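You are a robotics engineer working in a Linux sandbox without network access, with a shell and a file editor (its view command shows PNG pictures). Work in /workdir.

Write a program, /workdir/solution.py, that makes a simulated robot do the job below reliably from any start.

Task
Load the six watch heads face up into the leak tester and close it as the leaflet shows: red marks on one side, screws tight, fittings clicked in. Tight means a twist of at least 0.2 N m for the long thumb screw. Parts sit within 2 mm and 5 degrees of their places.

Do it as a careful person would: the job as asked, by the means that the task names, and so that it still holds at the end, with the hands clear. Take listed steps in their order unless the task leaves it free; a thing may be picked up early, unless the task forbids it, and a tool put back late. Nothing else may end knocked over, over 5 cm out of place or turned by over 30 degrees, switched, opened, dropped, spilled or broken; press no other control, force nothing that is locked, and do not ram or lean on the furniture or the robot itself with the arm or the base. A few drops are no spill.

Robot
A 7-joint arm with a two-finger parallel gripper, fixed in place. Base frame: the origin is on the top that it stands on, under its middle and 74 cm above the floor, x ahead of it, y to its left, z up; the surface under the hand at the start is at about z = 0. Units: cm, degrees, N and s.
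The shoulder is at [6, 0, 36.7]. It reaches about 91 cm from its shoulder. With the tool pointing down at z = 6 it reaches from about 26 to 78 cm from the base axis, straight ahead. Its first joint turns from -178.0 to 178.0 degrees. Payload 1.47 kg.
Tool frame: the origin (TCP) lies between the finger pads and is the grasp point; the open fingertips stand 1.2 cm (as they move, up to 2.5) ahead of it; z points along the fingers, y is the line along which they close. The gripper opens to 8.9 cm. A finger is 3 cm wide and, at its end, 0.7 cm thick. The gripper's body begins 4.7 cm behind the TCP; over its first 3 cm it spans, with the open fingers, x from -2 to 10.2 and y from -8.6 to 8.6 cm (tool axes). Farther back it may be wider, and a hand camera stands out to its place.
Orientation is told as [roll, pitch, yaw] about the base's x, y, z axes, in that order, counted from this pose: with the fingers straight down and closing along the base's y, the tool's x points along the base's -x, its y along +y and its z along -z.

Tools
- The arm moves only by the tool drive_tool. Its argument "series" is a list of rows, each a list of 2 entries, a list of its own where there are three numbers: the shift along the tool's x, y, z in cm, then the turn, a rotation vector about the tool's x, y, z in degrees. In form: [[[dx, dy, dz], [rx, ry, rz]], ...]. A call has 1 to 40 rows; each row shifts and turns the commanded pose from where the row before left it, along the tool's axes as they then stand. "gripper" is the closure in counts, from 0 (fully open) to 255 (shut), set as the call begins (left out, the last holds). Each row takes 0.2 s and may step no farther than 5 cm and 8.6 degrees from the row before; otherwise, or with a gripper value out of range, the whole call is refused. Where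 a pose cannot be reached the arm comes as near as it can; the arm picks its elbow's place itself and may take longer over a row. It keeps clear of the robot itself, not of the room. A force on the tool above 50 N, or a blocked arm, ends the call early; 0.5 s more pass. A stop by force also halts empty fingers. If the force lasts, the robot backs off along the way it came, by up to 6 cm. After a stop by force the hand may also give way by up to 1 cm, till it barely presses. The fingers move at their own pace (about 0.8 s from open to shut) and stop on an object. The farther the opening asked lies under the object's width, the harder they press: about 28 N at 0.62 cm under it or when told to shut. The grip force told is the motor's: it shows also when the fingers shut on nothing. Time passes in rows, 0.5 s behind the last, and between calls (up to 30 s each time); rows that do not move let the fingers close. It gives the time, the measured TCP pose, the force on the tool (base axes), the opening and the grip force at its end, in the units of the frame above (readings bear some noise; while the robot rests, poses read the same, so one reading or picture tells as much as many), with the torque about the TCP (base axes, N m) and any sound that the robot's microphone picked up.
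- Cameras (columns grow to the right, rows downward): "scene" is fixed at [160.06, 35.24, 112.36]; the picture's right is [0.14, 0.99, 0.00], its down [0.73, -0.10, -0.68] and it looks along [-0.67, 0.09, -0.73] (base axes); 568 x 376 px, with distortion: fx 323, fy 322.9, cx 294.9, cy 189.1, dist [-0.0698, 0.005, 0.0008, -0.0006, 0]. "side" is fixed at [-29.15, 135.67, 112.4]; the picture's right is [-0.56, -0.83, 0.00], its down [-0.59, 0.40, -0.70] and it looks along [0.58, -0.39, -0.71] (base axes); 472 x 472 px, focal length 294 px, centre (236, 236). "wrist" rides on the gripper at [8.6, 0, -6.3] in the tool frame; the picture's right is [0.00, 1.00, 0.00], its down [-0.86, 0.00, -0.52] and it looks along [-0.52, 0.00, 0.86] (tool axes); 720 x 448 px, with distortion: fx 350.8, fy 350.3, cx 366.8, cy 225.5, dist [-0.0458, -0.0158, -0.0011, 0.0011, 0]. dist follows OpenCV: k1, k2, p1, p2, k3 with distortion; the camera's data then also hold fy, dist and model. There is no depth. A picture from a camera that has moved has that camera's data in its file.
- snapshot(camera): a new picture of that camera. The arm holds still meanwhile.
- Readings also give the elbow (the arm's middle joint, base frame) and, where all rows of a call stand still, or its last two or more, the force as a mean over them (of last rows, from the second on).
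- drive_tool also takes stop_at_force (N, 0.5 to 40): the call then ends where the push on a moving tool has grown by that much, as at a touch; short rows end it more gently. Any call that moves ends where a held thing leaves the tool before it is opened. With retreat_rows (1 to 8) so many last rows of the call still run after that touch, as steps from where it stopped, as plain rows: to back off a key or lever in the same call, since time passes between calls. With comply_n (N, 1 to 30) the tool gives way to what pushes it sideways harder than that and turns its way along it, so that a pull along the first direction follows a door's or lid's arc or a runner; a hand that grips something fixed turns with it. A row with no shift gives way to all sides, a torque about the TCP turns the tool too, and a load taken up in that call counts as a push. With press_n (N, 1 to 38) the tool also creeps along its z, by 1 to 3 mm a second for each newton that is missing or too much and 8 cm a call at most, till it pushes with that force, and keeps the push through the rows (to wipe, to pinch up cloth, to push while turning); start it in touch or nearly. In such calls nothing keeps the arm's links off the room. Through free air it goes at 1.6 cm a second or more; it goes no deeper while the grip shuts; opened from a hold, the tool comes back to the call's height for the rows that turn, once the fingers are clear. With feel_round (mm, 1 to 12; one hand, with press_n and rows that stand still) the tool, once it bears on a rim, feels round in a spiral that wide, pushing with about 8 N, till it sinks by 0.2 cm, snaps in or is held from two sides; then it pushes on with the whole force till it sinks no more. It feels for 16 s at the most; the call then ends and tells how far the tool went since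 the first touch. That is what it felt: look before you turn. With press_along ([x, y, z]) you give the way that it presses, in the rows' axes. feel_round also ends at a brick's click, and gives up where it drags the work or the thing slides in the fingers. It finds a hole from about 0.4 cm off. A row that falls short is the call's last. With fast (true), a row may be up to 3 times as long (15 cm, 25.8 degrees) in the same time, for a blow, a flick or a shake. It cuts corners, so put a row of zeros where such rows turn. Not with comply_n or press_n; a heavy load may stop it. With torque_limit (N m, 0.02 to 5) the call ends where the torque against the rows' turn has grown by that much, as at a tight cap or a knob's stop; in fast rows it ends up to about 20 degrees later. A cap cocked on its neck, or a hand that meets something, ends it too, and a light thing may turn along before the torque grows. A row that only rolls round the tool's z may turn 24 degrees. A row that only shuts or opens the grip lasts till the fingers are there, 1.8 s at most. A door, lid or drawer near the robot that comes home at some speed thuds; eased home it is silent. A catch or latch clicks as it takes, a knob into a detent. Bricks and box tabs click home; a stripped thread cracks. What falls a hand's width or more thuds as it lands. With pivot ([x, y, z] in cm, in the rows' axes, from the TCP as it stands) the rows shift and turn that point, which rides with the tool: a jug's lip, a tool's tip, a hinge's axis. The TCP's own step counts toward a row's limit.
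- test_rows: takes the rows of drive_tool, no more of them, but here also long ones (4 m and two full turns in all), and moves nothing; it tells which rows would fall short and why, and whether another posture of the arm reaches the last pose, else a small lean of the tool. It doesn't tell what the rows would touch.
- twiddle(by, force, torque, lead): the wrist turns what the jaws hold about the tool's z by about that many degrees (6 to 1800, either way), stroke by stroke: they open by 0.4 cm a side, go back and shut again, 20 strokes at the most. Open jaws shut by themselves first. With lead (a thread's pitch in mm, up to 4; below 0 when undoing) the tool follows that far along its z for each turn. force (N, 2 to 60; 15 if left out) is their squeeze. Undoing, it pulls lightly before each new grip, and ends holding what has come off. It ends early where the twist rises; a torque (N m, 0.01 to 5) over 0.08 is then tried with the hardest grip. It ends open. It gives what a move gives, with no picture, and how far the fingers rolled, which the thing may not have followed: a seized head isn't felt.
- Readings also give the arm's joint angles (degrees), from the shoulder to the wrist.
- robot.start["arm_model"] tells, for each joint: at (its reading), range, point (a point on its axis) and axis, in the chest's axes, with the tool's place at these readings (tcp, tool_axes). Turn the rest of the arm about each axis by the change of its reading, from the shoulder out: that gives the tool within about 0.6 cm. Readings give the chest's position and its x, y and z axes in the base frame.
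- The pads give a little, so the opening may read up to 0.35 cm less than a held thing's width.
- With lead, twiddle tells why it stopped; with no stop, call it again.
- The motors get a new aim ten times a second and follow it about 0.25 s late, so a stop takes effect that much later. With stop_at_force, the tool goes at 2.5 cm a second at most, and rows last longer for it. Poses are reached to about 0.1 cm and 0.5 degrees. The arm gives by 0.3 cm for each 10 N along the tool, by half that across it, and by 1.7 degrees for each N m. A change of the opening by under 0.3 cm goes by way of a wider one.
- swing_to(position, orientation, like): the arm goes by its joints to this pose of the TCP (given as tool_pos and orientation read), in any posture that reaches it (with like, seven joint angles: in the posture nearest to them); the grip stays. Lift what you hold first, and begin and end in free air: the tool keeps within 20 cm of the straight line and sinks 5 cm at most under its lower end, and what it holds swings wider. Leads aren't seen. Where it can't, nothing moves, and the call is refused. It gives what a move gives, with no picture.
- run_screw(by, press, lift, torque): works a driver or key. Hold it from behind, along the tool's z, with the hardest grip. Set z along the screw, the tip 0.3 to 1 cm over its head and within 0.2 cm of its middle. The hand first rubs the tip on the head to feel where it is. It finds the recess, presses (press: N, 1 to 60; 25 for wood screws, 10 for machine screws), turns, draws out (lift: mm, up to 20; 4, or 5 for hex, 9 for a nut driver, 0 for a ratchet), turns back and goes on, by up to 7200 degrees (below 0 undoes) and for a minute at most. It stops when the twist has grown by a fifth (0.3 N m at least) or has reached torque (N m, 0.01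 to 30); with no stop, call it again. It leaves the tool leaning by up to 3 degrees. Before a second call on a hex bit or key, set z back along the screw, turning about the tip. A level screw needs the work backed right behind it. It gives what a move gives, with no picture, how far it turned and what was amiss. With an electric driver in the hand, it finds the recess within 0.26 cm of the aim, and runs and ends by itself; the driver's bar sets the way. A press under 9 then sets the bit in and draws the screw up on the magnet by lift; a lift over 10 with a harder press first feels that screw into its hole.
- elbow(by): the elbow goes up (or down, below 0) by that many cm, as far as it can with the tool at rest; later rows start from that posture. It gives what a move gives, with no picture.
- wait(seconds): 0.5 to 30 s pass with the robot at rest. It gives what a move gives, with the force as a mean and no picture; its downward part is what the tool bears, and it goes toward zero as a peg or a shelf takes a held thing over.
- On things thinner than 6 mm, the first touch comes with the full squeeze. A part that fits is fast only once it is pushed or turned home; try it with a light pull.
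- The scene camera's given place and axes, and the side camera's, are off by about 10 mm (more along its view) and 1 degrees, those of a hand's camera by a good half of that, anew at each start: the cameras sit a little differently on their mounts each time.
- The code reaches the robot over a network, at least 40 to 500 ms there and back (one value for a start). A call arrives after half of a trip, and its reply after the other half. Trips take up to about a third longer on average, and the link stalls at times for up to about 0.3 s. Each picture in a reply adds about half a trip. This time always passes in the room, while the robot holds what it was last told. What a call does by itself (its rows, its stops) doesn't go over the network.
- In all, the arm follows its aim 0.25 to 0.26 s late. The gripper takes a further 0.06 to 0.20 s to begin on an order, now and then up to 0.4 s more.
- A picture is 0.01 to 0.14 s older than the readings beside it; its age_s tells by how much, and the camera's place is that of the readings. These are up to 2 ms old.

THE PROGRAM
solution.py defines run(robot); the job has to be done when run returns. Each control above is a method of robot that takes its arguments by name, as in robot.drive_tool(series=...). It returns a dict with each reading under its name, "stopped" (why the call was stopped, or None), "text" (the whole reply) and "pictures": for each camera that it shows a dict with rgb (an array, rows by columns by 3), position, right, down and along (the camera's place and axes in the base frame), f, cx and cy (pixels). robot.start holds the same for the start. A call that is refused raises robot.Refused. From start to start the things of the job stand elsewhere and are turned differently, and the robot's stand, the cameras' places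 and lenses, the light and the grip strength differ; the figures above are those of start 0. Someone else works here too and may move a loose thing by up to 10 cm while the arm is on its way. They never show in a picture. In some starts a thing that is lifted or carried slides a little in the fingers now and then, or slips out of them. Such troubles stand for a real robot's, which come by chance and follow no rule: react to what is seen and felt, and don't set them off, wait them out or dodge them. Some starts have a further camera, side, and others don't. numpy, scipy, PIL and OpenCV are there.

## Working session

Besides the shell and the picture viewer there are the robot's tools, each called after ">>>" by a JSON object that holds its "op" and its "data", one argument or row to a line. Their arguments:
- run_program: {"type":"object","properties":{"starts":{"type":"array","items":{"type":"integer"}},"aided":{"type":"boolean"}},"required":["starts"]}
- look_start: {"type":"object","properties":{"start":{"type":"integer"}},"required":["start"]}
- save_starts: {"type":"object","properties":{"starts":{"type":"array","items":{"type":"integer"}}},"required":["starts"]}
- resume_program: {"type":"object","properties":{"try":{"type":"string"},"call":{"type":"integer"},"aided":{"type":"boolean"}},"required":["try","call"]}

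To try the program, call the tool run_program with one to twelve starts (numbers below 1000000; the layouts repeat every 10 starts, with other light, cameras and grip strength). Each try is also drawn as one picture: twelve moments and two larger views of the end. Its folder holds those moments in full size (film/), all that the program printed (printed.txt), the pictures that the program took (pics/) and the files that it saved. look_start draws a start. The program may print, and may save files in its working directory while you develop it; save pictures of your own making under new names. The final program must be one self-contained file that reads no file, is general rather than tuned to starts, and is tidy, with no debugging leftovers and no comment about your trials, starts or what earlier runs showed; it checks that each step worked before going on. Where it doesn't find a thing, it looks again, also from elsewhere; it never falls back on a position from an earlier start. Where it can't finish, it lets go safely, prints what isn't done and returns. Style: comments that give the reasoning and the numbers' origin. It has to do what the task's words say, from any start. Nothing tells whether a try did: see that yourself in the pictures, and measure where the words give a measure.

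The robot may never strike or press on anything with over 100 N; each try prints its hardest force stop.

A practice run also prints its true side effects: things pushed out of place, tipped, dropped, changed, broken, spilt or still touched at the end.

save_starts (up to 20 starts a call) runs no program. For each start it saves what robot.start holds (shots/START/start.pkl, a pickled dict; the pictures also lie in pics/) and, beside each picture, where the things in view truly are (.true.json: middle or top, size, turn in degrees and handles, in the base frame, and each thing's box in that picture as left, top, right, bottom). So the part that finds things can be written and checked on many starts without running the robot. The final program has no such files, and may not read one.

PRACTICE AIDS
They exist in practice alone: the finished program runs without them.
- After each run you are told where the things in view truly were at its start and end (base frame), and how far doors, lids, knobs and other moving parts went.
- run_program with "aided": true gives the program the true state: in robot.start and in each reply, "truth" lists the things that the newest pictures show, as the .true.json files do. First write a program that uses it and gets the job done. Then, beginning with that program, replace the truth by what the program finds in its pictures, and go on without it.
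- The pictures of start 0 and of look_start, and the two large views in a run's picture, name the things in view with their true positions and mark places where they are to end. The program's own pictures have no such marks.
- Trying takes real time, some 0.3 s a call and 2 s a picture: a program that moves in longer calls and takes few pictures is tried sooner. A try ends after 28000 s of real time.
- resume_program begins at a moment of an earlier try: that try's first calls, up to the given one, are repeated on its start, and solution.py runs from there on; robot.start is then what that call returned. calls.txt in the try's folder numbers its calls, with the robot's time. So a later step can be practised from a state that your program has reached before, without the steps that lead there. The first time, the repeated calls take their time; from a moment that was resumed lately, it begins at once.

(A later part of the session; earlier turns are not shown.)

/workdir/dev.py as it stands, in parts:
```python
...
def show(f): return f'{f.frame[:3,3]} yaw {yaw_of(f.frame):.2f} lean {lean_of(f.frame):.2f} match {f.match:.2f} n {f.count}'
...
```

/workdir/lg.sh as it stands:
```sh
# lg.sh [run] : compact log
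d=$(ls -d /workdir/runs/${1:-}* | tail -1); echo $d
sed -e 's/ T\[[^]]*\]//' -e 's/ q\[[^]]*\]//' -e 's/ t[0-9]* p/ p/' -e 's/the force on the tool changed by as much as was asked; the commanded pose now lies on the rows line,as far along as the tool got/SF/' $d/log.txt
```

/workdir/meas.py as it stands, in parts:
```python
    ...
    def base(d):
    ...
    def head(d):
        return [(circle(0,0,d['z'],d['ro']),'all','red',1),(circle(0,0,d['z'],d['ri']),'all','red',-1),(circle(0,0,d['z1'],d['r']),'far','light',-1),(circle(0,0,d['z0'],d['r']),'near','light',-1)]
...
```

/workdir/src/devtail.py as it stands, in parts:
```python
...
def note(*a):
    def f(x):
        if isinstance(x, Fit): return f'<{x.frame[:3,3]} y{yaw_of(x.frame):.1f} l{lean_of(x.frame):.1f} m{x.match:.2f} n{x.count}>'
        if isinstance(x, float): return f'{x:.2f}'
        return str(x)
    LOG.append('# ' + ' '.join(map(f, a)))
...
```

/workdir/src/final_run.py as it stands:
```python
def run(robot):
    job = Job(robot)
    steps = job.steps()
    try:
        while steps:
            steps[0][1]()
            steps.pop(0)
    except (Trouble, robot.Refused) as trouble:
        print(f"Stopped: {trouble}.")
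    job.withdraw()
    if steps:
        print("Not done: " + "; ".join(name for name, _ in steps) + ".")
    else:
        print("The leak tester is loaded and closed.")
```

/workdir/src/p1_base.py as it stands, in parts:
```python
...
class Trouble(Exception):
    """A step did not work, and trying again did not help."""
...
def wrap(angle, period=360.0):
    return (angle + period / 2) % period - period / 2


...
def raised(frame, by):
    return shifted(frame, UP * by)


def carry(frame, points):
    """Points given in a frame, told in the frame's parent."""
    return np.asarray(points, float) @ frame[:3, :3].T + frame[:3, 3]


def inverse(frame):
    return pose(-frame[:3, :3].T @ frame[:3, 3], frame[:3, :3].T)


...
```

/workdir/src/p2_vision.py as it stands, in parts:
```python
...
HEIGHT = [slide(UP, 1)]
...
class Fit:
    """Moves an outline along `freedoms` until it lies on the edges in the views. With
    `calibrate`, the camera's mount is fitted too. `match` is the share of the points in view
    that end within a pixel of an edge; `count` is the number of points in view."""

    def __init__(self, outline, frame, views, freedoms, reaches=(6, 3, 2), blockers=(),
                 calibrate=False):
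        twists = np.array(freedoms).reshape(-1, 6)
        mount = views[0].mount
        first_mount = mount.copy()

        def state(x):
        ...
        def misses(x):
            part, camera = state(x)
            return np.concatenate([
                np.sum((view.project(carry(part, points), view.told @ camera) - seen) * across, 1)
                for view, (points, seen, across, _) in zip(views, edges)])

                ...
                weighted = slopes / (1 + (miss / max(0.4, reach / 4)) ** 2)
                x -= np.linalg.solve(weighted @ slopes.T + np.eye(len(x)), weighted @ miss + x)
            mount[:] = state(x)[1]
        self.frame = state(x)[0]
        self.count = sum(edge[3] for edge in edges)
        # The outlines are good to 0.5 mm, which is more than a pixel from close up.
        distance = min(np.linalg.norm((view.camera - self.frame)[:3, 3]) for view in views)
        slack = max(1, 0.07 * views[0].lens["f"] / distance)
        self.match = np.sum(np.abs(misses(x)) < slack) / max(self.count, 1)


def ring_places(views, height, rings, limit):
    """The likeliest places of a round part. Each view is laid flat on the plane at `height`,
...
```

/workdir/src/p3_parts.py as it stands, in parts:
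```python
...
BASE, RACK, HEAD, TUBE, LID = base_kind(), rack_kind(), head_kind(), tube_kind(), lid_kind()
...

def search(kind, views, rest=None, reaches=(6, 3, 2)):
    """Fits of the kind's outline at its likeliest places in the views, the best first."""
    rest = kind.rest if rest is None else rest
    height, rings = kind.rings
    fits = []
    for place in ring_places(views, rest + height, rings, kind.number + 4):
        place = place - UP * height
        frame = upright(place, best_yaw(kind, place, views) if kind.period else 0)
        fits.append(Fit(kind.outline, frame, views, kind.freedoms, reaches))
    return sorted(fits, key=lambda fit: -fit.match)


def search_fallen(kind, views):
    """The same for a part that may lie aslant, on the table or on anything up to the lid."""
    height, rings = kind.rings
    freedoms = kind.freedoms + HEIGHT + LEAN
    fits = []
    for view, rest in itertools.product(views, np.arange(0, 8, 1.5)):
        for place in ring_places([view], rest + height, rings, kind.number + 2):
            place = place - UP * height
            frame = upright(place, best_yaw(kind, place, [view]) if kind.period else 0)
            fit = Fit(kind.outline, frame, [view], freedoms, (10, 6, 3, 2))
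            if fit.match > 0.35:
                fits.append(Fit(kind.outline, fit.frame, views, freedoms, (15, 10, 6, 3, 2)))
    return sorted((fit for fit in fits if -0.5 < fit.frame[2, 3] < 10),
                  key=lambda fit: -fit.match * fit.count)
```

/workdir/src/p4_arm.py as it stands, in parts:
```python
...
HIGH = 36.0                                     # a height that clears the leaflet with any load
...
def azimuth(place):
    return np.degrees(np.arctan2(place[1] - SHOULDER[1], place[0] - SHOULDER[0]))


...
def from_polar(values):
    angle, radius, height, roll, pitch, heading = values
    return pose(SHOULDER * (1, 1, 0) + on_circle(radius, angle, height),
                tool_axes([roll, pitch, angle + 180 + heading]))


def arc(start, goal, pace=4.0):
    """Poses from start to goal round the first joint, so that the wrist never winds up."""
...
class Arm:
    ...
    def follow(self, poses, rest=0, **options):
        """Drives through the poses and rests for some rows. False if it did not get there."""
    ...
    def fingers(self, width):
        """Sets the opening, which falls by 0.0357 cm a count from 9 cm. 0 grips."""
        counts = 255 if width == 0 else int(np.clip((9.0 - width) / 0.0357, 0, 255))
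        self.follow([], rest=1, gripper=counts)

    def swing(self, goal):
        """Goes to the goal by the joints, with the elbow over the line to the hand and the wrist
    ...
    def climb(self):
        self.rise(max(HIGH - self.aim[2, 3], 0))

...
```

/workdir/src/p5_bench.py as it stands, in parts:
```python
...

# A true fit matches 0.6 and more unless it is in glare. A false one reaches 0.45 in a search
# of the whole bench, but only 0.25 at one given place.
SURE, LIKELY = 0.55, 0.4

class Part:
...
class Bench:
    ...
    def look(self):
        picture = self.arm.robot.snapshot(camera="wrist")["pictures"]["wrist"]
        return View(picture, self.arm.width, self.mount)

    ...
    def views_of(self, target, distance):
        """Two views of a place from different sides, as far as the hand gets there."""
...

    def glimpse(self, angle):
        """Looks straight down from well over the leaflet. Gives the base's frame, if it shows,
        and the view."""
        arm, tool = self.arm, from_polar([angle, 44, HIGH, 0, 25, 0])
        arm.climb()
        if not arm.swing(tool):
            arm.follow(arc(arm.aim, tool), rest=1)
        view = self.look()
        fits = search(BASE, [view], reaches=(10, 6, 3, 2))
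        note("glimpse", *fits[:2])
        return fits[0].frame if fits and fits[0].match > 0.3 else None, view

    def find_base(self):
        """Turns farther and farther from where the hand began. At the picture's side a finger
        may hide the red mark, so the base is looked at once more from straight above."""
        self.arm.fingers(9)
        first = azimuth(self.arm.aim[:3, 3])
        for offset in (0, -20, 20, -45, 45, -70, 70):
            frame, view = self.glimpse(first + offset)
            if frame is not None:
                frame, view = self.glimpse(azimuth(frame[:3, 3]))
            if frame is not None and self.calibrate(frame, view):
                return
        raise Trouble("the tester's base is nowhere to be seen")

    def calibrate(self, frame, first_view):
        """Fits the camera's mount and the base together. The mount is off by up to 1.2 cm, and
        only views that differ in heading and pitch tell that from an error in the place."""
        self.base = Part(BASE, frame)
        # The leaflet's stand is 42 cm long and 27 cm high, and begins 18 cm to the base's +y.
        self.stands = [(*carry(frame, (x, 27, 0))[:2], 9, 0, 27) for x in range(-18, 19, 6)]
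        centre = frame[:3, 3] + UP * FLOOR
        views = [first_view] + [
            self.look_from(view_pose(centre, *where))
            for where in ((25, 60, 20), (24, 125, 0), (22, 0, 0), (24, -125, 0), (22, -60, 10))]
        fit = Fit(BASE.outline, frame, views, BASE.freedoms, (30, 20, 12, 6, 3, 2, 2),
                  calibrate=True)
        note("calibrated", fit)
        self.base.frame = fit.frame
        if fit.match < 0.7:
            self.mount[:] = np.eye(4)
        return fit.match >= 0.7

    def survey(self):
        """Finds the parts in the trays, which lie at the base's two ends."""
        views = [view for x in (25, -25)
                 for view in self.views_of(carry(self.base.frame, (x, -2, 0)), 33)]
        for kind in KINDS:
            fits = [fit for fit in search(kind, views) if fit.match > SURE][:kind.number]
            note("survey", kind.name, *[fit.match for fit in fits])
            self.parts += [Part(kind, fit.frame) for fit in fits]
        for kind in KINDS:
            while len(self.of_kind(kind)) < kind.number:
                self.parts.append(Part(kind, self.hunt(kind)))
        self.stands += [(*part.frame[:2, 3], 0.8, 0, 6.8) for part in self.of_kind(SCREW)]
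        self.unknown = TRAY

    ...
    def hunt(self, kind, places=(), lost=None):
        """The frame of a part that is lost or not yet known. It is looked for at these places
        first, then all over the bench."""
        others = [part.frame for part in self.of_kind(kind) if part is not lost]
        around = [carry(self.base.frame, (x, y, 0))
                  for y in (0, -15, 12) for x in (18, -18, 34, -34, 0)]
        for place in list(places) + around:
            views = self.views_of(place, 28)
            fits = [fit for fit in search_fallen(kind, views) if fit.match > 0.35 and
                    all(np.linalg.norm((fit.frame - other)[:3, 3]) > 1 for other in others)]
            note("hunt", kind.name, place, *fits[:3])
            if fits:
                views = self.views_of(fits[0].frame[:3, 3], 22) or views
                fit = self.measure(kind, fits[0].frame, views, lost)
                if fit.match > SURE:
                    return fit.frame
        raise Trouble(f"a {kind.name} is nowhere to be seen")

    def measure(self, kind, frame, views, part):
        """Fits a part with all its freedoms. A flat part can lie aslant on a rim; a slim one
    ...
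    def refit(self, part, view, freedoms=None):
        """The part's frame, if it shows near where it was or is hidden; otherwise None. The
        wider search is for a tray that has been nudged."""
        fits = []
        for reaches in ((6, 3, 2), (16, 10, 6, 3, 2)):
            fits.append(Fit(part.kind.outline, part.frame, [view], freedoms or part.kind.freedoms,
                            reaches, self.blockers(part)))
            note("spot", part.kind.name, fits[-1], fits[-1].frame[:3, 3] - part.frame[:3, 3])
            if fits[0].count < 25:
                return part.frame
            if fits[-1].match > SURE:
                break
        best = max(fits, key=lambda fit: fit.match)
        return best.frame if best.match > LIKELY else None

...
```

```bash
cd /workdir && python3 - <<'E'
def sub(f,a,b):
    s=open(f).read(); assert s.count(a)==1,(f,a,s.count(a)); open(f,'w').write(s.replace(a,b))
f='src/p2_vision.py'
sub(f,'''    that end within a pixel of an edge; `count` is the number of points in view."""''',
'''    that end within a pixel of an edge; `count` is the number of points in view. `score` is
    the match marked down for few points, which can fit by chance."""''')
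sub(f,'''        self.match = np.sum(np.abs(misses(x)) < slack) / max(self.count, 1)
''','''        hits = np.sum(np.abs(misses(x)) < slack)
        self.match, self.score = hits / max(self.count, 1), hits / (self.count + 20)
''')
f='src/p3_parts.py'
sub(f,"    return sorted(fits, key=lambda fit: -fit.match)\n","    return sorted(fits, key=lambda fit: -fit.score)\n")
sub(f,'''def search(kind, views, rest=None, reaches=(6, 3, 2)):
    """Fits of the kind's outline at its likeliest places in the views, the best first."""
    rest = kind.rest if rest is None else rest
''','''def search(kind, views, reaches=(6, 3, 2)):
    """Fits of the kind's outline at its likeliest places in the views, the best first."""
''')
sub(f,"ring_places(views, rest + height, rings, kind.number + 4)","ring_places(views, kind.rest + height, rings, kind.number + 4)")
sub(f,"            if fit.match > 0.35:\n","            if fit.score > 0.3:\n")
sub(f,'''    return sorted((fit for fit in fits if -0.5 < fit.frame[2, 3] < 10),
                  key=lambda fit: -fit.match * fit.count)''','''    return sorted((fit for fit in fits if fit.score > 0.3 and -0.5 < fit.frame[2, 3] < 10),
                  key=lambda fit: -fit.score)''')
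f='src/p5_bench.py'
s=open(f).read()
a=s.index('    def glimpse('); b=s.index('    def calibrate(')
s=s[:a]+'''    def glimpse(self, angle):
        """Looks straight down from well over the leaflet. Gives the best fit of the base, if
        any, and the view. The fit's height is left free for the camera's unknown mount."""
        arm, tool = self.arm, from_polar([angle, 44, HIGH, 0, 25, 0])
        arm.climb()
        if not arm.swing(tool):
            arm.follow(arc(arm.aim, tool), rest=1)
        view = self.look()
        fits = [Fit(BASE.outline, fit.frame, [view], BASE.freedoms + HEIGHT)
                for fit in search(BASE, [view], (10, 6, 3, 2))]
        note("glimpse", *fits[:2])
        return max(fits, key=lambda fit: fit.score, default=None), view

    def find_base(self):
        """Turns farther and farther from where the hand began, first to the side where watch
        heads show. At the picture's side a finger may hide the red mark, so the base is looked
        at once more from straight above, where a true fit scores 0.85 and a false one 0.35."""
        self.arm.fingers(9)
        first, side = azimuth(self.arm.aim[:3, 3]), 0
        for offset in (0, 20, 45, 70, -20, -45, -70):
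            fit, view = self.glimpse(first + side * offset)
            if not side:
                heads = [head.frame for head in search(HEAD, [view]) if head.score > SURE]
                side = np.copysign(1, wrap(azimuth(heads[0][:3, 3]) - first) if heads else -first)
            if fit and fit.score > 0.3:
                fit, view = self.glimpse(azimuth(fit.frame[:3, 3]))
                if fit and fit.score > 0.6 and self.calibrate(fit.frame, view):
                    return
        raise Trouble("the tester's base is nowhere to be seen")

'''+s[b:]
open(f,'w').write(s)
sub(f,'''        self.base = Part(BASE, frame)
''','''        frame = raised(frame, -frame[2, 3])
        self.base = Part(BASE, frame)
''')
sub(f,'''    def survey(self):
        """Finds the parts in the trays, which lie at the base's two ends."""
''','''    def on_bench(self, fit):
        """Whether a fit lies within 10 cm of the trays, and so is no drawing on the leaflet."""
        x, y, _ = carry(inverse(self.base.frame), fit.frame[:3, 3])
        return abs(x) < 50 and -28 < y < 19

    def survey(self):
        """Finds the parts in the trays, which lie at the base's two ends."""
''')
sub(f,'''            fits = [fit for fit in search(kind, views) if fit.match > SURE][:kind.number]
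            note("survey", kind.name, *[fit.match for fit in fits])
            self.parts += [Part(kind, fit.frame) for fit in fits]
''','''            fits = [fit for fit in search(kind, views) if fit.score > SURE and self.on_bench(fit)]
            note("survey", kind.name, *[fit.score for fit in fits])
            self.parts += [Part(kind, fit.frame) for fit in fits[:kind.number]]
''')
sub(f,'''        around = [carry(self.base.frame, (x, y, 0))
                  for y in (0, -15, 12) for x in (18, -18, 34, -34, 0)]
        for place in list(places) + around:
            views = self.views_of(place, 28)
            fits = [fit for fit in search_fallen(kind, views) if fit.match > 0.35 and
''','''        around = [carry(self.base.frame, (x, y, 0)) for y in (-2, -14) for x in (25, -25, 0)]
        for place, distance in [(place, 28) for place in places] + [(p, 33) for p in around]:
            views = self.views_of(place, distance)
            fits = [fit for fit in search_fallen(kind, views) if self.on_bench(fit) and
''')
sub(f,'''                fit = self.measure(kind, fits[0].frame, views, lost)
                if fit.match > SURE:''','''                fit = self.measure(kind, fits[0].frame, views, lost)
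                if fit.score > SURE:''')
sub(f,'''SURE, LIKELY = 0.55, 0.4''','''SURE, LIKELY = 0.5, 0.4''')
sub(f,'''# A true fit matches 0.6 and more unless it is in glare. A false one reaches 0.45 in a search
# of the whole bench, but only 0.25 at one given place.''','''# A true fit scores 0.6 and more unless it is in glare. A false one reaches 0.4 in a search of
# the whole bench, but only 0.25 at one given place.''')
sub(f,"            if fits[-1].match > SURE:\n","            if fits[-1].match > 0.6:\n")
E
cat > sm.sh <<'E'
# summary of a batch
for d in /workdir/runs/$1*; do echo "== $(basename $d) last: $(grep STEP $d/log.txt | tail -1)"; sh /workdir/lg.sh $(basename $d) | grep -E 'SLIP|LOST|UNTW|closer.*ZZ|leant|passed its limit|blocked|drive.*OOR|thud|crack|Trouble|Error' | sed -e 's/array(//g' | cut -c1-190; done
E
sh sm.sh 019_start2[347]; grep -h -E 'pocket|TURNED|pressed|plan' runs/019_start2[34]/log.txt | cut -c1-150 | sed 's/the twist at the wrist rose to the torque asked for/TQ/'
```

```text
== 019_start23 last: # === STEP 10 the gauge call 507
# SLIP lid [[ 70.76, -10.6 ,   0.  ]), [ 86.68, -10.97,   0.  ])]
# LOST lid
== 019_start24 last: # === STEP 10 the gauge call 464
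== 019_start27 last: # === STEP 10 the gauge call 460
# plan watch rack 4.15
# plan watch head 5.90
# plan watch head 6.15
# plan watch head 10.37
# pocket <[48.51 -7.6   1.5 ] y60.2 l0.0 m0.98 n266> [ 0.  -0.1  0. ]
# pocket <[ 51.15 -11.72   1.5 ] y60.2 l0.0 m0.97 n274> [0.14 0.07 0.  ]
# pocket <[53.44 -7.32  1.52] y60.2 l0.0 m0.99 n280> [-0.04  0.16  0.02]
# plan watch rack 35.10
# plan watch head 8.47
# plan watch head 26.27
# plan watch head 23.74
# pocket <[48.49 -7.52  3.33] y60.0 l0.0 m0.97 n266> [ 0.01 -0.04  0.03]
# pocket <[ 50.99 -11.7    3.34] y60.0 l0.0 m0.99 n271> [0.03 0.08 0.04]
# pocket <[53.38 -7.42  3.34] y60.0 l0.0 m0.98 n280> [-0.07  0.05  0.04]
# plan chamber tube 0.71
# plan lid 34.72
# plan lid 37.06
# plan thumb screw 0.02
# plan thumb screw 0.03
# plan thumb screw 0.02
# plan thumb screw 5.02
# TURNED 1900.00  1.76
# TURNED 2223.00 TQ 1.63
# TURNED 194.00 TQ 1.69
# TURNED 2180.00 TQ 1.75
# TURNED 2414.00 TQ 1.74
# TURNED 63.00 TQ 1.65
# TURNED 2.00 TQ 1.70
# TURNED 1.00 TQ 1.77
# plan hand pump 15.00
# pressed [-0.06 -0.09 -0.2 ] ['snap']
# plan bleed valve 0.61
# pressed [-0.06 -0.09 -0.1 ] ['snap']
# plan pressure gauge 0.35
# pressed [-0.04 -0.04  0.  ] ['snap']
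# plan watch rack 4.15
# plan watch head 5.90
# plan watch head 6.13
# plan watch head 10.24
# pocket <[48.57 -7.47  1.48] y59.8 l0.0 m0.97 n270> [ 0.01  0.05 -0.02]
# pocket <[ 51.08 -11.89   1.49] y59.8 l0.0 m0.99 n279> [ 0.04 -0.05 -0.01]
# pocket <[53.52 -7.55  1.5 ] y59.8 l0.0 m0.97 n273> [-0.01 -0.01 -0.  ]
# plan watch rack 36.01
# plan watch head 6.25
# plan watch head 25.86
# plan watch head 22.77
# pocket <[48.55 -7.48  3.26] y59.8 l0.0 m0.96 n268> [ 0.02  0.04 -0.04]
# pocket <[ 50.98 -11.75   3.25] y59.8 l0.0 m0.97 n272> [-0.02  0.08 -0.05]
# pocket <[53.58 -7.6   3.27] y59.8 l0.0 m0.98 n273> [ 0.08 -0.06 -0.03]
# plan chamber tube 0.68
# plan lid 38.84
# plan thumb screw 0.02
# plan thumb screw 0.02
# plan thumb screw 1.07
# plan thumb screw 10.02
# TURNED 1900.00  1.72
# TURNED 2224.00 TQ 1.70
# TURNED 203.00 it turns too hard, or the strokes slip, at about 0.28 N m 1.67
# TURNED 2.00 TQ 1.70
# TURNED 2184.00 TQ 1.76
# TURNED 2173.00 TQ 1.73
# TURNED 1.00 TQ 1.65
# TURNED 2.00 TQ 1.72
# TURNED 1 TQ 1.66
# plan hand pump 19.19
# pressed [ 0.01 -0.02 -0.22] ['snap']
# plan bleed valve 0.61
# pressed [ 0.07  0.05 -0.12] ['snap']
# plan pressure gauge 3.56
# pressed [-0.01  0.    0.02] ['snap']
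```

View /workdir/runs/019_start24/film.png

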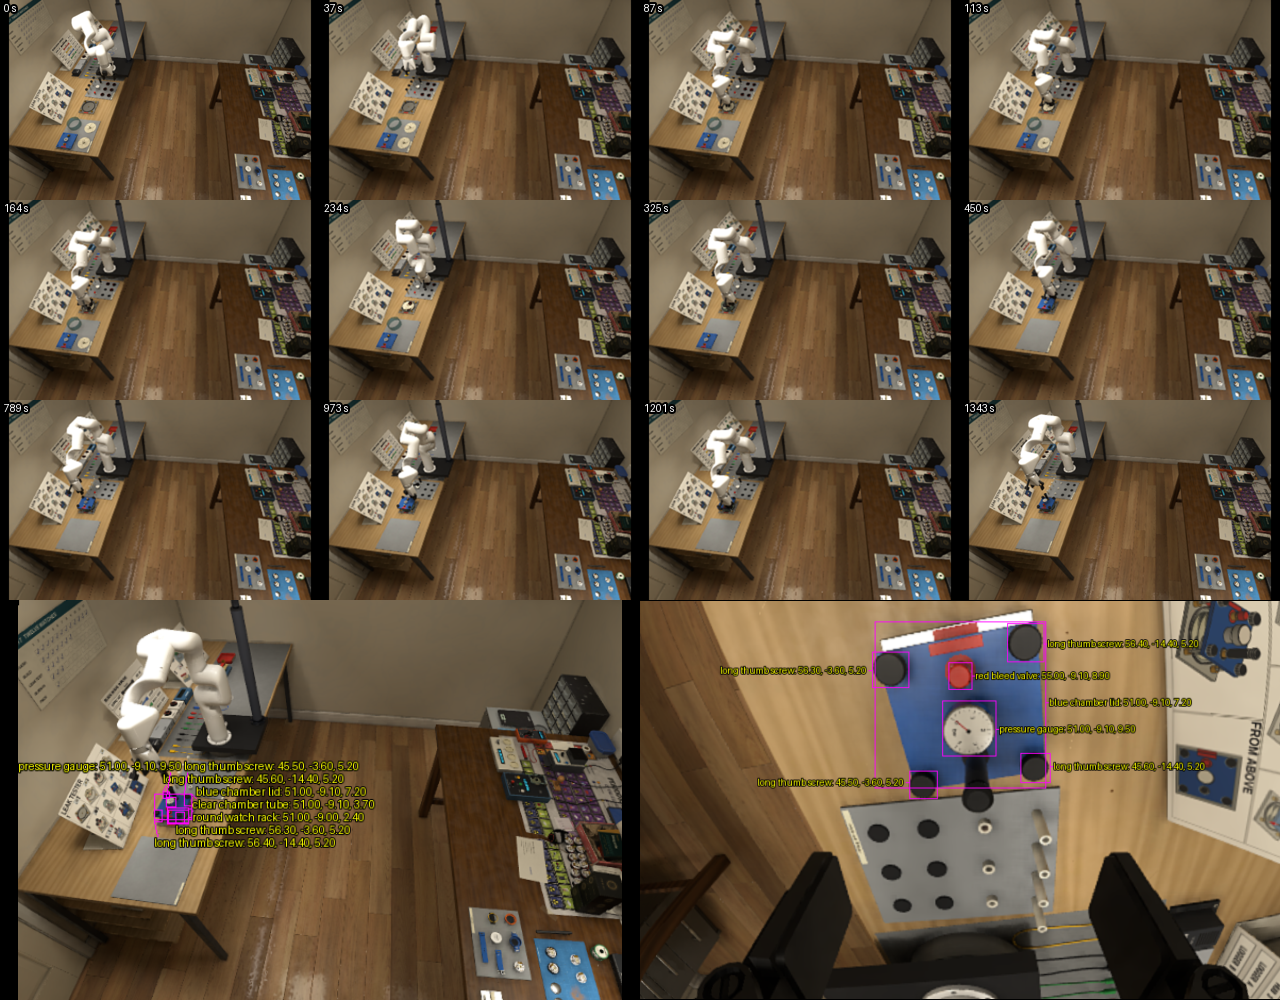

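```bash
cd /workdir; ls; wc -l src/*.py; cat build.py
```

```text
ba.py
build.py
dev.py
e1.py
e2.py
e3.py
lg.sh
lib0.py
lib1.py
meas.py
mont.py
pics
runs
shots
sm.sh
solution.py
src
src_old1
st1.py
start0
sv.py
t1.py
t10.py
t11.py
t12.py
t13.py
t2.py
t3.py
t4.py
t5.py
t6.py
t7.py
t8.py
t9.py
v
   77 src/devtail.py
   14 src/final_run.py
  139 src/p1_base.py
  268 src/p2_vision.py
  158 src/p3_parts.py
  201 src/p4_arm.py
  253 src/p5_bench.py
  187 src/p6_job.py
  220 src/p7_job.py
 1517 total
"""build.py [final] [stop=K] [state=runs/X/stateKK.pkl] [exp=file.py]"""
import sys,glob,base64,pickle
a=dict(x.split('=') if '=' in x else (x,1) for x in sys.argv[1:])
s=''.join(open(f).read() for f in sorted(glob.glob('/workdir/src/p[0-9]*.py')))
if 'final' in a:
    import re
    s=re.sub(r'\n *note\(.*\)(?=\n)','',s)+open('/workdir/src/final_run.py').read()
else:
    s+=open('/workdir/src/devtail.py').read()
    st=''
    if 'state' in a:
        b=open(a['state'],'rb').read(); st=base64.b64encode(b).decode(); print('resume at call',pickle.loads(b)['n'])
    s+=f"STATE={st!r}\nSTOP={a.get('stop',99)}\n"
    if 'exp' in a: s+=open(a['exp']).read()
compile(s,'solution.py','exec')
open('/workdir/solution.py','w').write(s)
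```

```bash
cd /workdir; cat src/p1_base.py src/p2_vision.py
```

```text
"""Load six watch heads into the leak tester and close it, in the leaflet's order:
rack, three heads, rack, three heads, tube, lid, four screws, pump, valve, gauge.

Everything is found with the hand camera, by laying the parts' known outlines over its
pictures. Units are cm, degrees and N. A pose is a 4 x 4 matrix in the base frame.
"""
import itertools
import re

import cv2
import numpy as np
from scipy.ndimage import gaussian_filter1d
from scipy.spatial.transform import Rotation


class Trouble(Exception):
    """A step did not work, and trying again did not help."""


class Lost(Trouble):
    """A part is not where it should be. It is likeliest to lie near one of `places`."""

    def __init__(self, part, places):
        super().__init__(f"the {part.kind.name} keeps getting away")
        self.part, self.places = part, places


# ----------------------------------------------------------------------------------------
# Poses
# ----------------------------------------------------------------------------------------

UP = np.array([0.0, 0.0, 1.0])
FINGERS_DOWN = np.diag([-1.0, 1.0, -1.0])       # the tool's axes at orientation [0, 0, 0]


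def wrap(angle, period=360.0):
    return (angle + period / 2) % period - period / 2


def unit(v):
    return v / np.linalg.norm(v, axis=-1, keepdims=True)


def turn(vector):
    """The rotation matrix of a rotation vector in degrees."""
    return cv2.Rodrigues(np.radians(np.asarray(vector, float)))[0]


def turn_vector(matrix):
    return Rotation.from_matrix(matrix).as_rotvec(degrees=True)


def pose(place, axes=np.eye(3)):
    result = np.eye(4)
    result[:3, :3], result[:3, 3] = axes, place
    return result


def upright(place, yaw=0.0):
    return pose(place, turn(UP * yaw))


def shifted(frame, by):
    return pose(frame[:3, 3] + by, frame[:3, :3])


def raised(frame, by):
    return shifted(frame, UP * by)


def carry(frame, points):
    """Points given in a frame, told in the frame's parent."""
    return np.asarray(points, float) @ frame[:3, :3].T + frame[:3, 3]


def inverse(frame):
    return pose(-frame[:3, :3].T @ frame[:3, 3], frame[:3, :3].T)


def yaw_of(frame):
    """Works for parts and for the tool, whose y axis stays level in this job."""
    return np.degrees(np.arctan2(-frame[0, 1], frame[1, 1]))


def lean_of(frame):
    return np.degrees(np.arccos(np.clip(frame[2, 2], -1, 1)))


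def apart(a, b):
    """The level distance between two poses."""
    return np.linalg.norm(a[:2, 3] - b[:2, 3])


def tool_axes(orientation):
    return Rotation.from_euler("xyz", orientation, degrees=True).as_matrix() @ FINGERS_DOWN


def orientation_of(frame):
    return Rotation.from_matrix(frame[:3, :3] @ FINGERS_DOWN).as_euler("xyz", degrees=True)


def on_circle(radius, angle, z=0.0):
    return np.array([radius * np.cos(np.radians(angle)), radius * np.sin(np.radians(angle)), z])


# ----------------------------------------------------------------------------------------
# The hand
# ----------------------------------------------------------------------------------------

# The hand camera's data-sheet pose in the tool frame (columns: right, down, along).
CAMERA = pose([8.6, 0, -6.3],
              np.array([[0, 1, 0], [-0.8557, 0, -0.5175], [-0.5175, 0, 0.8557]]).T)
FINGER_HALF = 1.5                               # a finger is 3 cm wide


def fingertip(width):
    """How far the tips stand ahead of the TCP. They swing on 5.5 cm links, which gives the
    data sheet's 1.2 cm when open and 2.5 cm at most."""
    return np.sqrt(5.5 ** 2 - (width / 2 - 0.9) ** 2) - 3.0


def finger_outline(width, side, profile):
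    """Tool-frame points of one finger, from (thickness, distance behind the tip) pairs."""
    return np.array([[x, side * (width / 2 + thick), fingertip(width) - back]
                     for x in (-FINGER_HALF, 0, FINGER_HALF) for thick, back in profile])


def hand_points(width):
    """Points on the hand's underside: fingers, knuckles, body and camera. The body's are
    the data sheet's (it begins 4.7 cm behind the TCP and reaches out to x = 10.2)."""
    profile = [(0, 0), (0.7, 0), (1.2, 1), (1.3, 2.2), (1.6, 3.5), (2.9, 4.3), (4.15, 5.2)]
    body = [[x, y, -4.7] for x in (-2, 0, 2) for y in np.linspace(-5.5, 5.5, 9)]
    camera = [[x, y, -4.7] for x in np.linspace(3.2, 10.4, 7) for y in np.linspace(-3, 3, 5)]
    back = [[x, y, -7.7] for x in (-4, 11) for y in (-4, -2, 0, 2, 4)]
    back += [on_circle(5, angle, z) for angle in range(0, 360, 45) for z in (-15, -25)]
    return np.vstack([finger_outline(width, 1, profile), finger_outline(width, -1, profile),
                      body, camera, back])


# ----------------------------------------------------------------------------------------
# Outlines, and laying them over pictures
# ----------------------------------------------------------------------------------------

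# Mixes of red, green and blue. An edge is told by the mix that falls from inside to outside.
LIGHT = np.array([1, 1, 1]) / 3
RED = np.array([1.0, -1, 0])
DEEP_RED = np.array([0.5, -1, 0])               # also tells red in shadow from lit wood
BLUE = np.array([-1.0, 0, 1])
SMOKY = np.array([-1.2, 0.8, -0.15])            # greener and darker
CREAM = np.array([0.7, 0.7, -0.7])
ANY = np.zeros(3)                               # any change of colour will do
ALL, NEAR, FAR = 0, 1, -1                       # the side, seen from the camera, where it shows


class Outline:
    """The edges of a part in its own frame: z up, the origin under its middle."""

    def __init__(self):
        self.rows = np.zeros((0, 13))           # point, outward normal, tangent, mix, side
        self.flanks = []                        # upright cylinders whose sides show as edges
        self.solids = []                        # upright cylinders that hide what is behind

    def _add(self, points, normals, mix, side):
        n = len(points)
        self.rows = np.vstack([self.rows, np.c_[points, normals, np.cross(UP, normals),
                                                np.tile(mix, (n, 1)), np.full(n, side)]])
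        return self

    def rim(self, centre, radius, mix, side=ALL, count=48):
        normals = np.array([on_circle(1, a) for a in np.arange(count) * 360 / count])
        return self._add(centre + radius * normals, normals, mix, side)

    def box(self, centre, half_x, half_y, mix, side=ALL, count=20):
        half = np.array([half_x, half_y, 0])
        for normal in np.array([[1, 0, 0], [0, 1, 0], [-1, 0, 0], [0, -1, 0]]):
            along = np.linspace(-0.85, 0.85, count)[:, None] * np.cross(UP, normal)
            self._add(centre + (normal + along) * half, np.tile(normal, (count, 1)), mix, side)
        return self

    def post(self, x, y, radius, low, high, mix, count=48):
        """A cylinder of one colour: only its silhouette shows."""
        self.rim((x, y, high), radius, mix, FAR, count).rim((x, y, low), radius, mix, NEAR, count)
        return self.flank(x, y, radius, low, high, mix).solid(x, y, radius, low, high)

    def flank(self, x, y, radius, low, high, mix):
        self.flanks.append((x, y, radius, low, high, mix))
        return self

    def solid(self, x, y, radius, low, high):
        self.solids.append((x, y, radius, low, high))
        return self

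    def seen_from(self, eye):
        """The rows that show from a point of the part's frame."""
        facing = np.sum(unit(eye - self.rows[:, :3]) * self.rows[:, 3:6], axis=1)
        rows = [self.rows[(self.rows[:, 12] == ALL) | (facing * self.rows[:, 12] > 0.02)]]
        for x, y, radius, low, high, mix in self.flanks:
            dx, dy = eye[0] - x, eye[1] - y
            distance = np.hypot(dx, dy)
            count = int(7 * (high - low) * distance / np.hypot(distance, eye[2] - high))
            for side in (1, -1) if distance > 2 * radius and count > 1 else ():
                angle = np.arctan2(dy, dx) + side * np.arccos(radius / distance)
                normal = on_circle(1, np.degrees(angle))
                rows.append([np.r_[normal * radius + (x, y, z), normal, UP, mix, ALL]
                             for z in np.linspace(low + 0.1, high - 0.1, count)])
        rows = np.vstack(rows)
        return rows[~hidden(rows[:, :3], eye, self.solids, -0.03)]


def hidden(points, eye, solids, margin):
    """Which points lie behind one of the upright cylinders (x, y, radius, low, high)."""
    result = np.zeros(len(points), bool)
    ray = eye - points
    for x, y, radius, low, high in solids:
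        enter, leave = [(z - points[:, 2]) / ray[:, 2] for z in (low, high - 0.02)]
        offset = (x, y) - points[:, :2]
        nearest = np.sum(offset * ray[:, :2], axis=1) / (np.sum(ray[:, :2] ** 2, axis=1) + 1e-9)
        nearest = np.clip(nearest, np.maximum(enter, 0), np.maximum(leave, 0))
        miss = np.linalg.norm(offset - nearest[:, None] * ray[:, :2], axis=1)
        result |= (leave > 0) & (miss < radius + margin)
    return result


class View:
    """A picture of the hand camera. `mount` is the camera's true pose within its told one; all
    views share this one array, so that the calibration also corrects earlier views."""

    def __init__(self, picture, width, mount):
        self.rgb = picture["rgb"].astype(np.float32)
        self.lens = picture
        axes = np.array([picture["right"], picture["down"], picture["along"]]).T
        self.told = pose(picture["position"], Rotation.from_matrix(axes).as_matrix())
        self.tool = self.told @ inverse(CAMERA)
        self.mount = mount
        self.width = width

    @property
    def camera(self):
        return self.told @ self.mount

    def project(self, points, camera=None):
        """Pixels of base-frame points; far outside the picture for what is out of view."""
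        local = carry(inverse(self.camera if camera is None else camera), points)
        depth = np.maximum(local[..., 2], 1e-3)
        x, y = local[..., 0] / depth, local[..., 1] / depth
        r2 = x * x + y * y
        k1, k2, p1, p2, k3 = self.lens["dist"]
        gain = 1 + r2 * (k1 + r2 * (k2 + r2 * k3))
        u = self.lens["f"] * (x * gain + 2 * p1 * x * y + p2 * (r2 + 2 * x * x))
        v = self.lens["fy"] * (y * gain + p1 * (r2 + 2 * y * y) + 2 * p2 * x * y)
        pixels = np.stack([u + self.lens["cx"], v + self.lens["cy"]], axis=-1)
        pixels[r2 > 2.2] = -1000                # past the corners the lens formula folds back
        return pixels

    def free(self):
        """255 where the fingers do not cover the picture."""
        mask = np.zeros(self.rgb.shape[:2], np.uint8)
        mask[4:-4, 4:-4] = 255
        for side, profile in itertools.product((1, -1), (
                [(-0.05, -0.05), (0.95, -0.05), (-0.05, 4), (1.1, 4)],
                [(-0.05, 3), (2.0, 3), (-0.05, 5.5), (2.8, 5.5)])):
            corners = self.project(carry(self.tool, finger_outline(self.width, side, profile)))
            hull = cv2.convexHull(corners[corners[:, 0] > -999].astype(np.int32))
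            if hull is not None:
                cv2.fillConvexPoly(mask, hull, 0)
        return cv2.erode(mask, np.ones((5, 5), np.uint8))

    def sample(self, pixels, image=None, method=cv2.INTER_LINEAR):
        pixels = pixels.astype(np.float32)
        return cv2.remap(self.rgb if image is None else image,
                         pixels[..., 0], pixels[..., 1], method)

    def edges(self, outline, frame, reach, blockers):
        """Searches `reach` pixels across each edge of the outline for the steepest fall of its
        colour mix. Gives the points, where they were seen, the search's direction, and how
        many points were in view."""
        eye = self.camera[:3, 3]
        rows = outline.seen_from(carry(inverse(frame), eye))
        points = carry(frame, rows[:, :3])
        pixels = self.project(points)
        shows = ~hidden(points, eye, blockers, 0.15)
        if len(rows):
            shows &= self.sample(pixels[None], self.free())[0] == 255
        rows, points, pixels = rows[shows], points[shows], pixels[shows]
        if not len(rows):
            return rows[:, :3], pixels, pixels, 0
        outward, along = [self.project(points + 0.01 * rows[:, k:k + 3] @ frame[:3, :3].T) - pixels
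                          for k in (3, 6)]
        across = unit(along[:, ::-1] * (1, -1) + 1e-9)
        across *= np.sign(np.sum(across * outward, axis=1))[:, None]
        steps = np.arange(-reach - 2, reach + 2.01, 0.25)
        profile = self.sample(pixels[:, None] + steps[:, None] * across[:, None],
                              method=cv2.INTER_CUBIC)
        slope = 4 * gaussian_filter1d(profile, 2.5, axis=1, order=1)     # levels per pixel
        mix = rows[:, None, 9:12]
        fall = np.where(mix.any(axis=2), -np.sum(slope * mix, axis=2),
                        np.linalg.norm(slope, axis=2) / 1.7)
        fall *= 1 - 0.4 * (steps / (reach + 2)) ** 2                     # nearer edges first
        best = np.argmax(fall[:, 8:-8], axis=1) + 8
        before, peak, after = [fall[np.arange(len(best)), best + k] for k in (-1, 0, 1)]
        found = (peak >= before) & (peak >= after) & (peak > 3)          # grain stays under 3
        bend = np.minimum(before - 2 * peak + after, -1e-6)
        offset = steps[best] + 0.125 * (before - after) / bend           # the parabola's top
        seen = pixels + offset[:, None] * across
        return rows[found, :3], seen[found], across[found], len(rows)


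def slide(direction, spread):
    """A way in which a fit may move a part, scaled to how far it is likely to."""
    return np.r_[np.asarray(direction) * spread, 0, 0, 0]


def swivel(axis, spread, lever=np.zeros(3)):
    """The same for a turn; `lever` runs from the pivot to the part's origin."""
    return np.r_[np.cross(np.radians(axis * spread), lever), axis * spread]


def nudged(frame, twist):
    return pose(frame[:3, 3] + twist[:3], turn(twist[3:]) @ frame[:3, :3])


LEVEL = [slide((1, 0, 0), 2), slide((0, 1, 0), 2)]
SPIN = [swivel(UP, 10)]
HEIGHT = [slide(UP, 1)]
LEAN = [swivel(axis, 5) for axis in np.eye(3)[:2]]


class Fit:
    """Moves an outline along `freedoms` until it lies on the edges in the views. With
    `calibrate`, the camera's mount is fitted too. `match` is the share of the points in view
    that end within a pixel of an edge; `count` is the number of points in view. `score` is
    the match marked down for few points, which can fit by chance."""

    def __init__(self, outline, frame, views, freedoms, reaches=(6, 3, 2), blockers=(),
                 calibrate=False):
        twists = np.array(freedoms).reshape(-1, 6)
        mount = views[0].mount
        first_mount = mount.copy()

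        def state(x):
            # The data sheet has the mount off by about 0.6 cm and 0.6 degrees.
            return (nudged(frame, x[:len(twists)] @ twists),
                    nudged(first_mount, 0.6 * x[len(twists):]) if calibrate else first_mount)

        def misses(x):
            part, camera = state(x)
            return np.concatenate([
                np.sum((view.project(carry(part, points), view.told @ camera) - seen) * across, 1)
                for view, (points, seen, across, _) in zip(views, edges)])

        x = np.zeros(len(twists) + 6 * calibrate)
        for reach in reaches:
            edges = [view.edges(outline, state(x)[0], reach, blockers) for view in views]
            for _ in range(4 if len(x) else 0):
                # Gauss-Newton with Cauchy weights. Neighbouring points err together, so each
                # counts as good to a pixel only, against the freedoms' likely spread.
                miss = misses(x)
                slopes = np.array([(misses(x + 1e-3 * e) - miss) / 1e-3 for e in np.eye(len(x))])
                weighted = slopes / (1 + (miss / max(0.4, reach / 4)) ** 2)
                x -= np.linalg.solve(weighted @ slopes.T + np.eye(len(x)), weighted @ miss + x)
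            mount[:] = state(x)[1]
        self.frame = state(x)[0]
        self.count = sum(edge[3] for edge in edges)
        # The outlines are good to 0.5 mm, which is more than a pixel from close up.
        distance = min(np.linalg.norm((view.camera - self.frame)[:3, 3]) for view in views)
        slack = max(1, 0.07 * views[0].lens["f"] / distance)
        hits = np.sum(np.abs(misses(x)) < slack)
        self.match, self.score = hits / max(self.count, 1), hits / (self.count + 20)


def ring_places(views, height, rings, limit):
    """The likeliest places of a round part. Each view is laid flat on the plane at `height`,
    where the part's rings (radius, colour mix) are true circles. A place scores by the share
    of them along which the mix falls outward, averaged over the views that show it."""
    cell = 0.15
    eyes = np.array([view.camera[:2, 3] for view in views])
    xs, ys = [np.arange(eyes[:, k].min() - 42, eyes[:, k].max() + 42, cell) for k in (0, 1)]
    grid = np.dstack(np.meshgrid(xs, ys) + (np.full((len(ys), len(xs)), height),))
    total, cover = np.zeros((2,) + grid.shape[:2], np.float32)
    for view in views:
        pixels = view.project(grid)
        shows = (view.sample(pixels, view.free()) == 255).astype(np.float32)
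        shows *= np.linalg.norm(grid - view.camera[:3, 3], axis=2) < 60  # too coarse beyond
        flat = cv2.GaussianBlur(view.sample(pixels), (0, 0), 1.0)
        for radius, mix in rings:
            span = np.arange(-int(radius / cell) - 3, int(radius / cell) + 4) * cell
            offsets = np.meshgrid(span, span)
            distance = np.hypot(*offsets) + 1e-6
            band = np.exp(-((distance - radius) / cell) ** 2)
            band /= band.sum() * len(rings)
            tone = flat @ mix.astype(np.float32)
            slopes = [cv2.Sobel(tone, -1, 1 - k, k, scale=1 / 8) for k in (0, 1)]
            weight = shows / np.sqrt(slopes[0] ** 2 + slopes[1] ** 2 + 3 ** 2)
            for slope, offset in zip(slopes, offsets):
                total -= cv2.filter2D(slope * weight, -1, band * offset / distance)
            cover += cv2.filter2D(shows, -1, band)
    score = total / (cover + 0.4)               # a place barely seen must not win by chance
    places = []
    for _ in range(limit):
        row, column = np.unravel_index(np.argmax(score), score.shape)
        if score[row, column] < 0.25:
            break
        places.append(grid[row, column])
        cv2.circle(score, (int(column), int(row)), int(1.5 * rings[0][0] / cell), 0, -1)
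    return places
```

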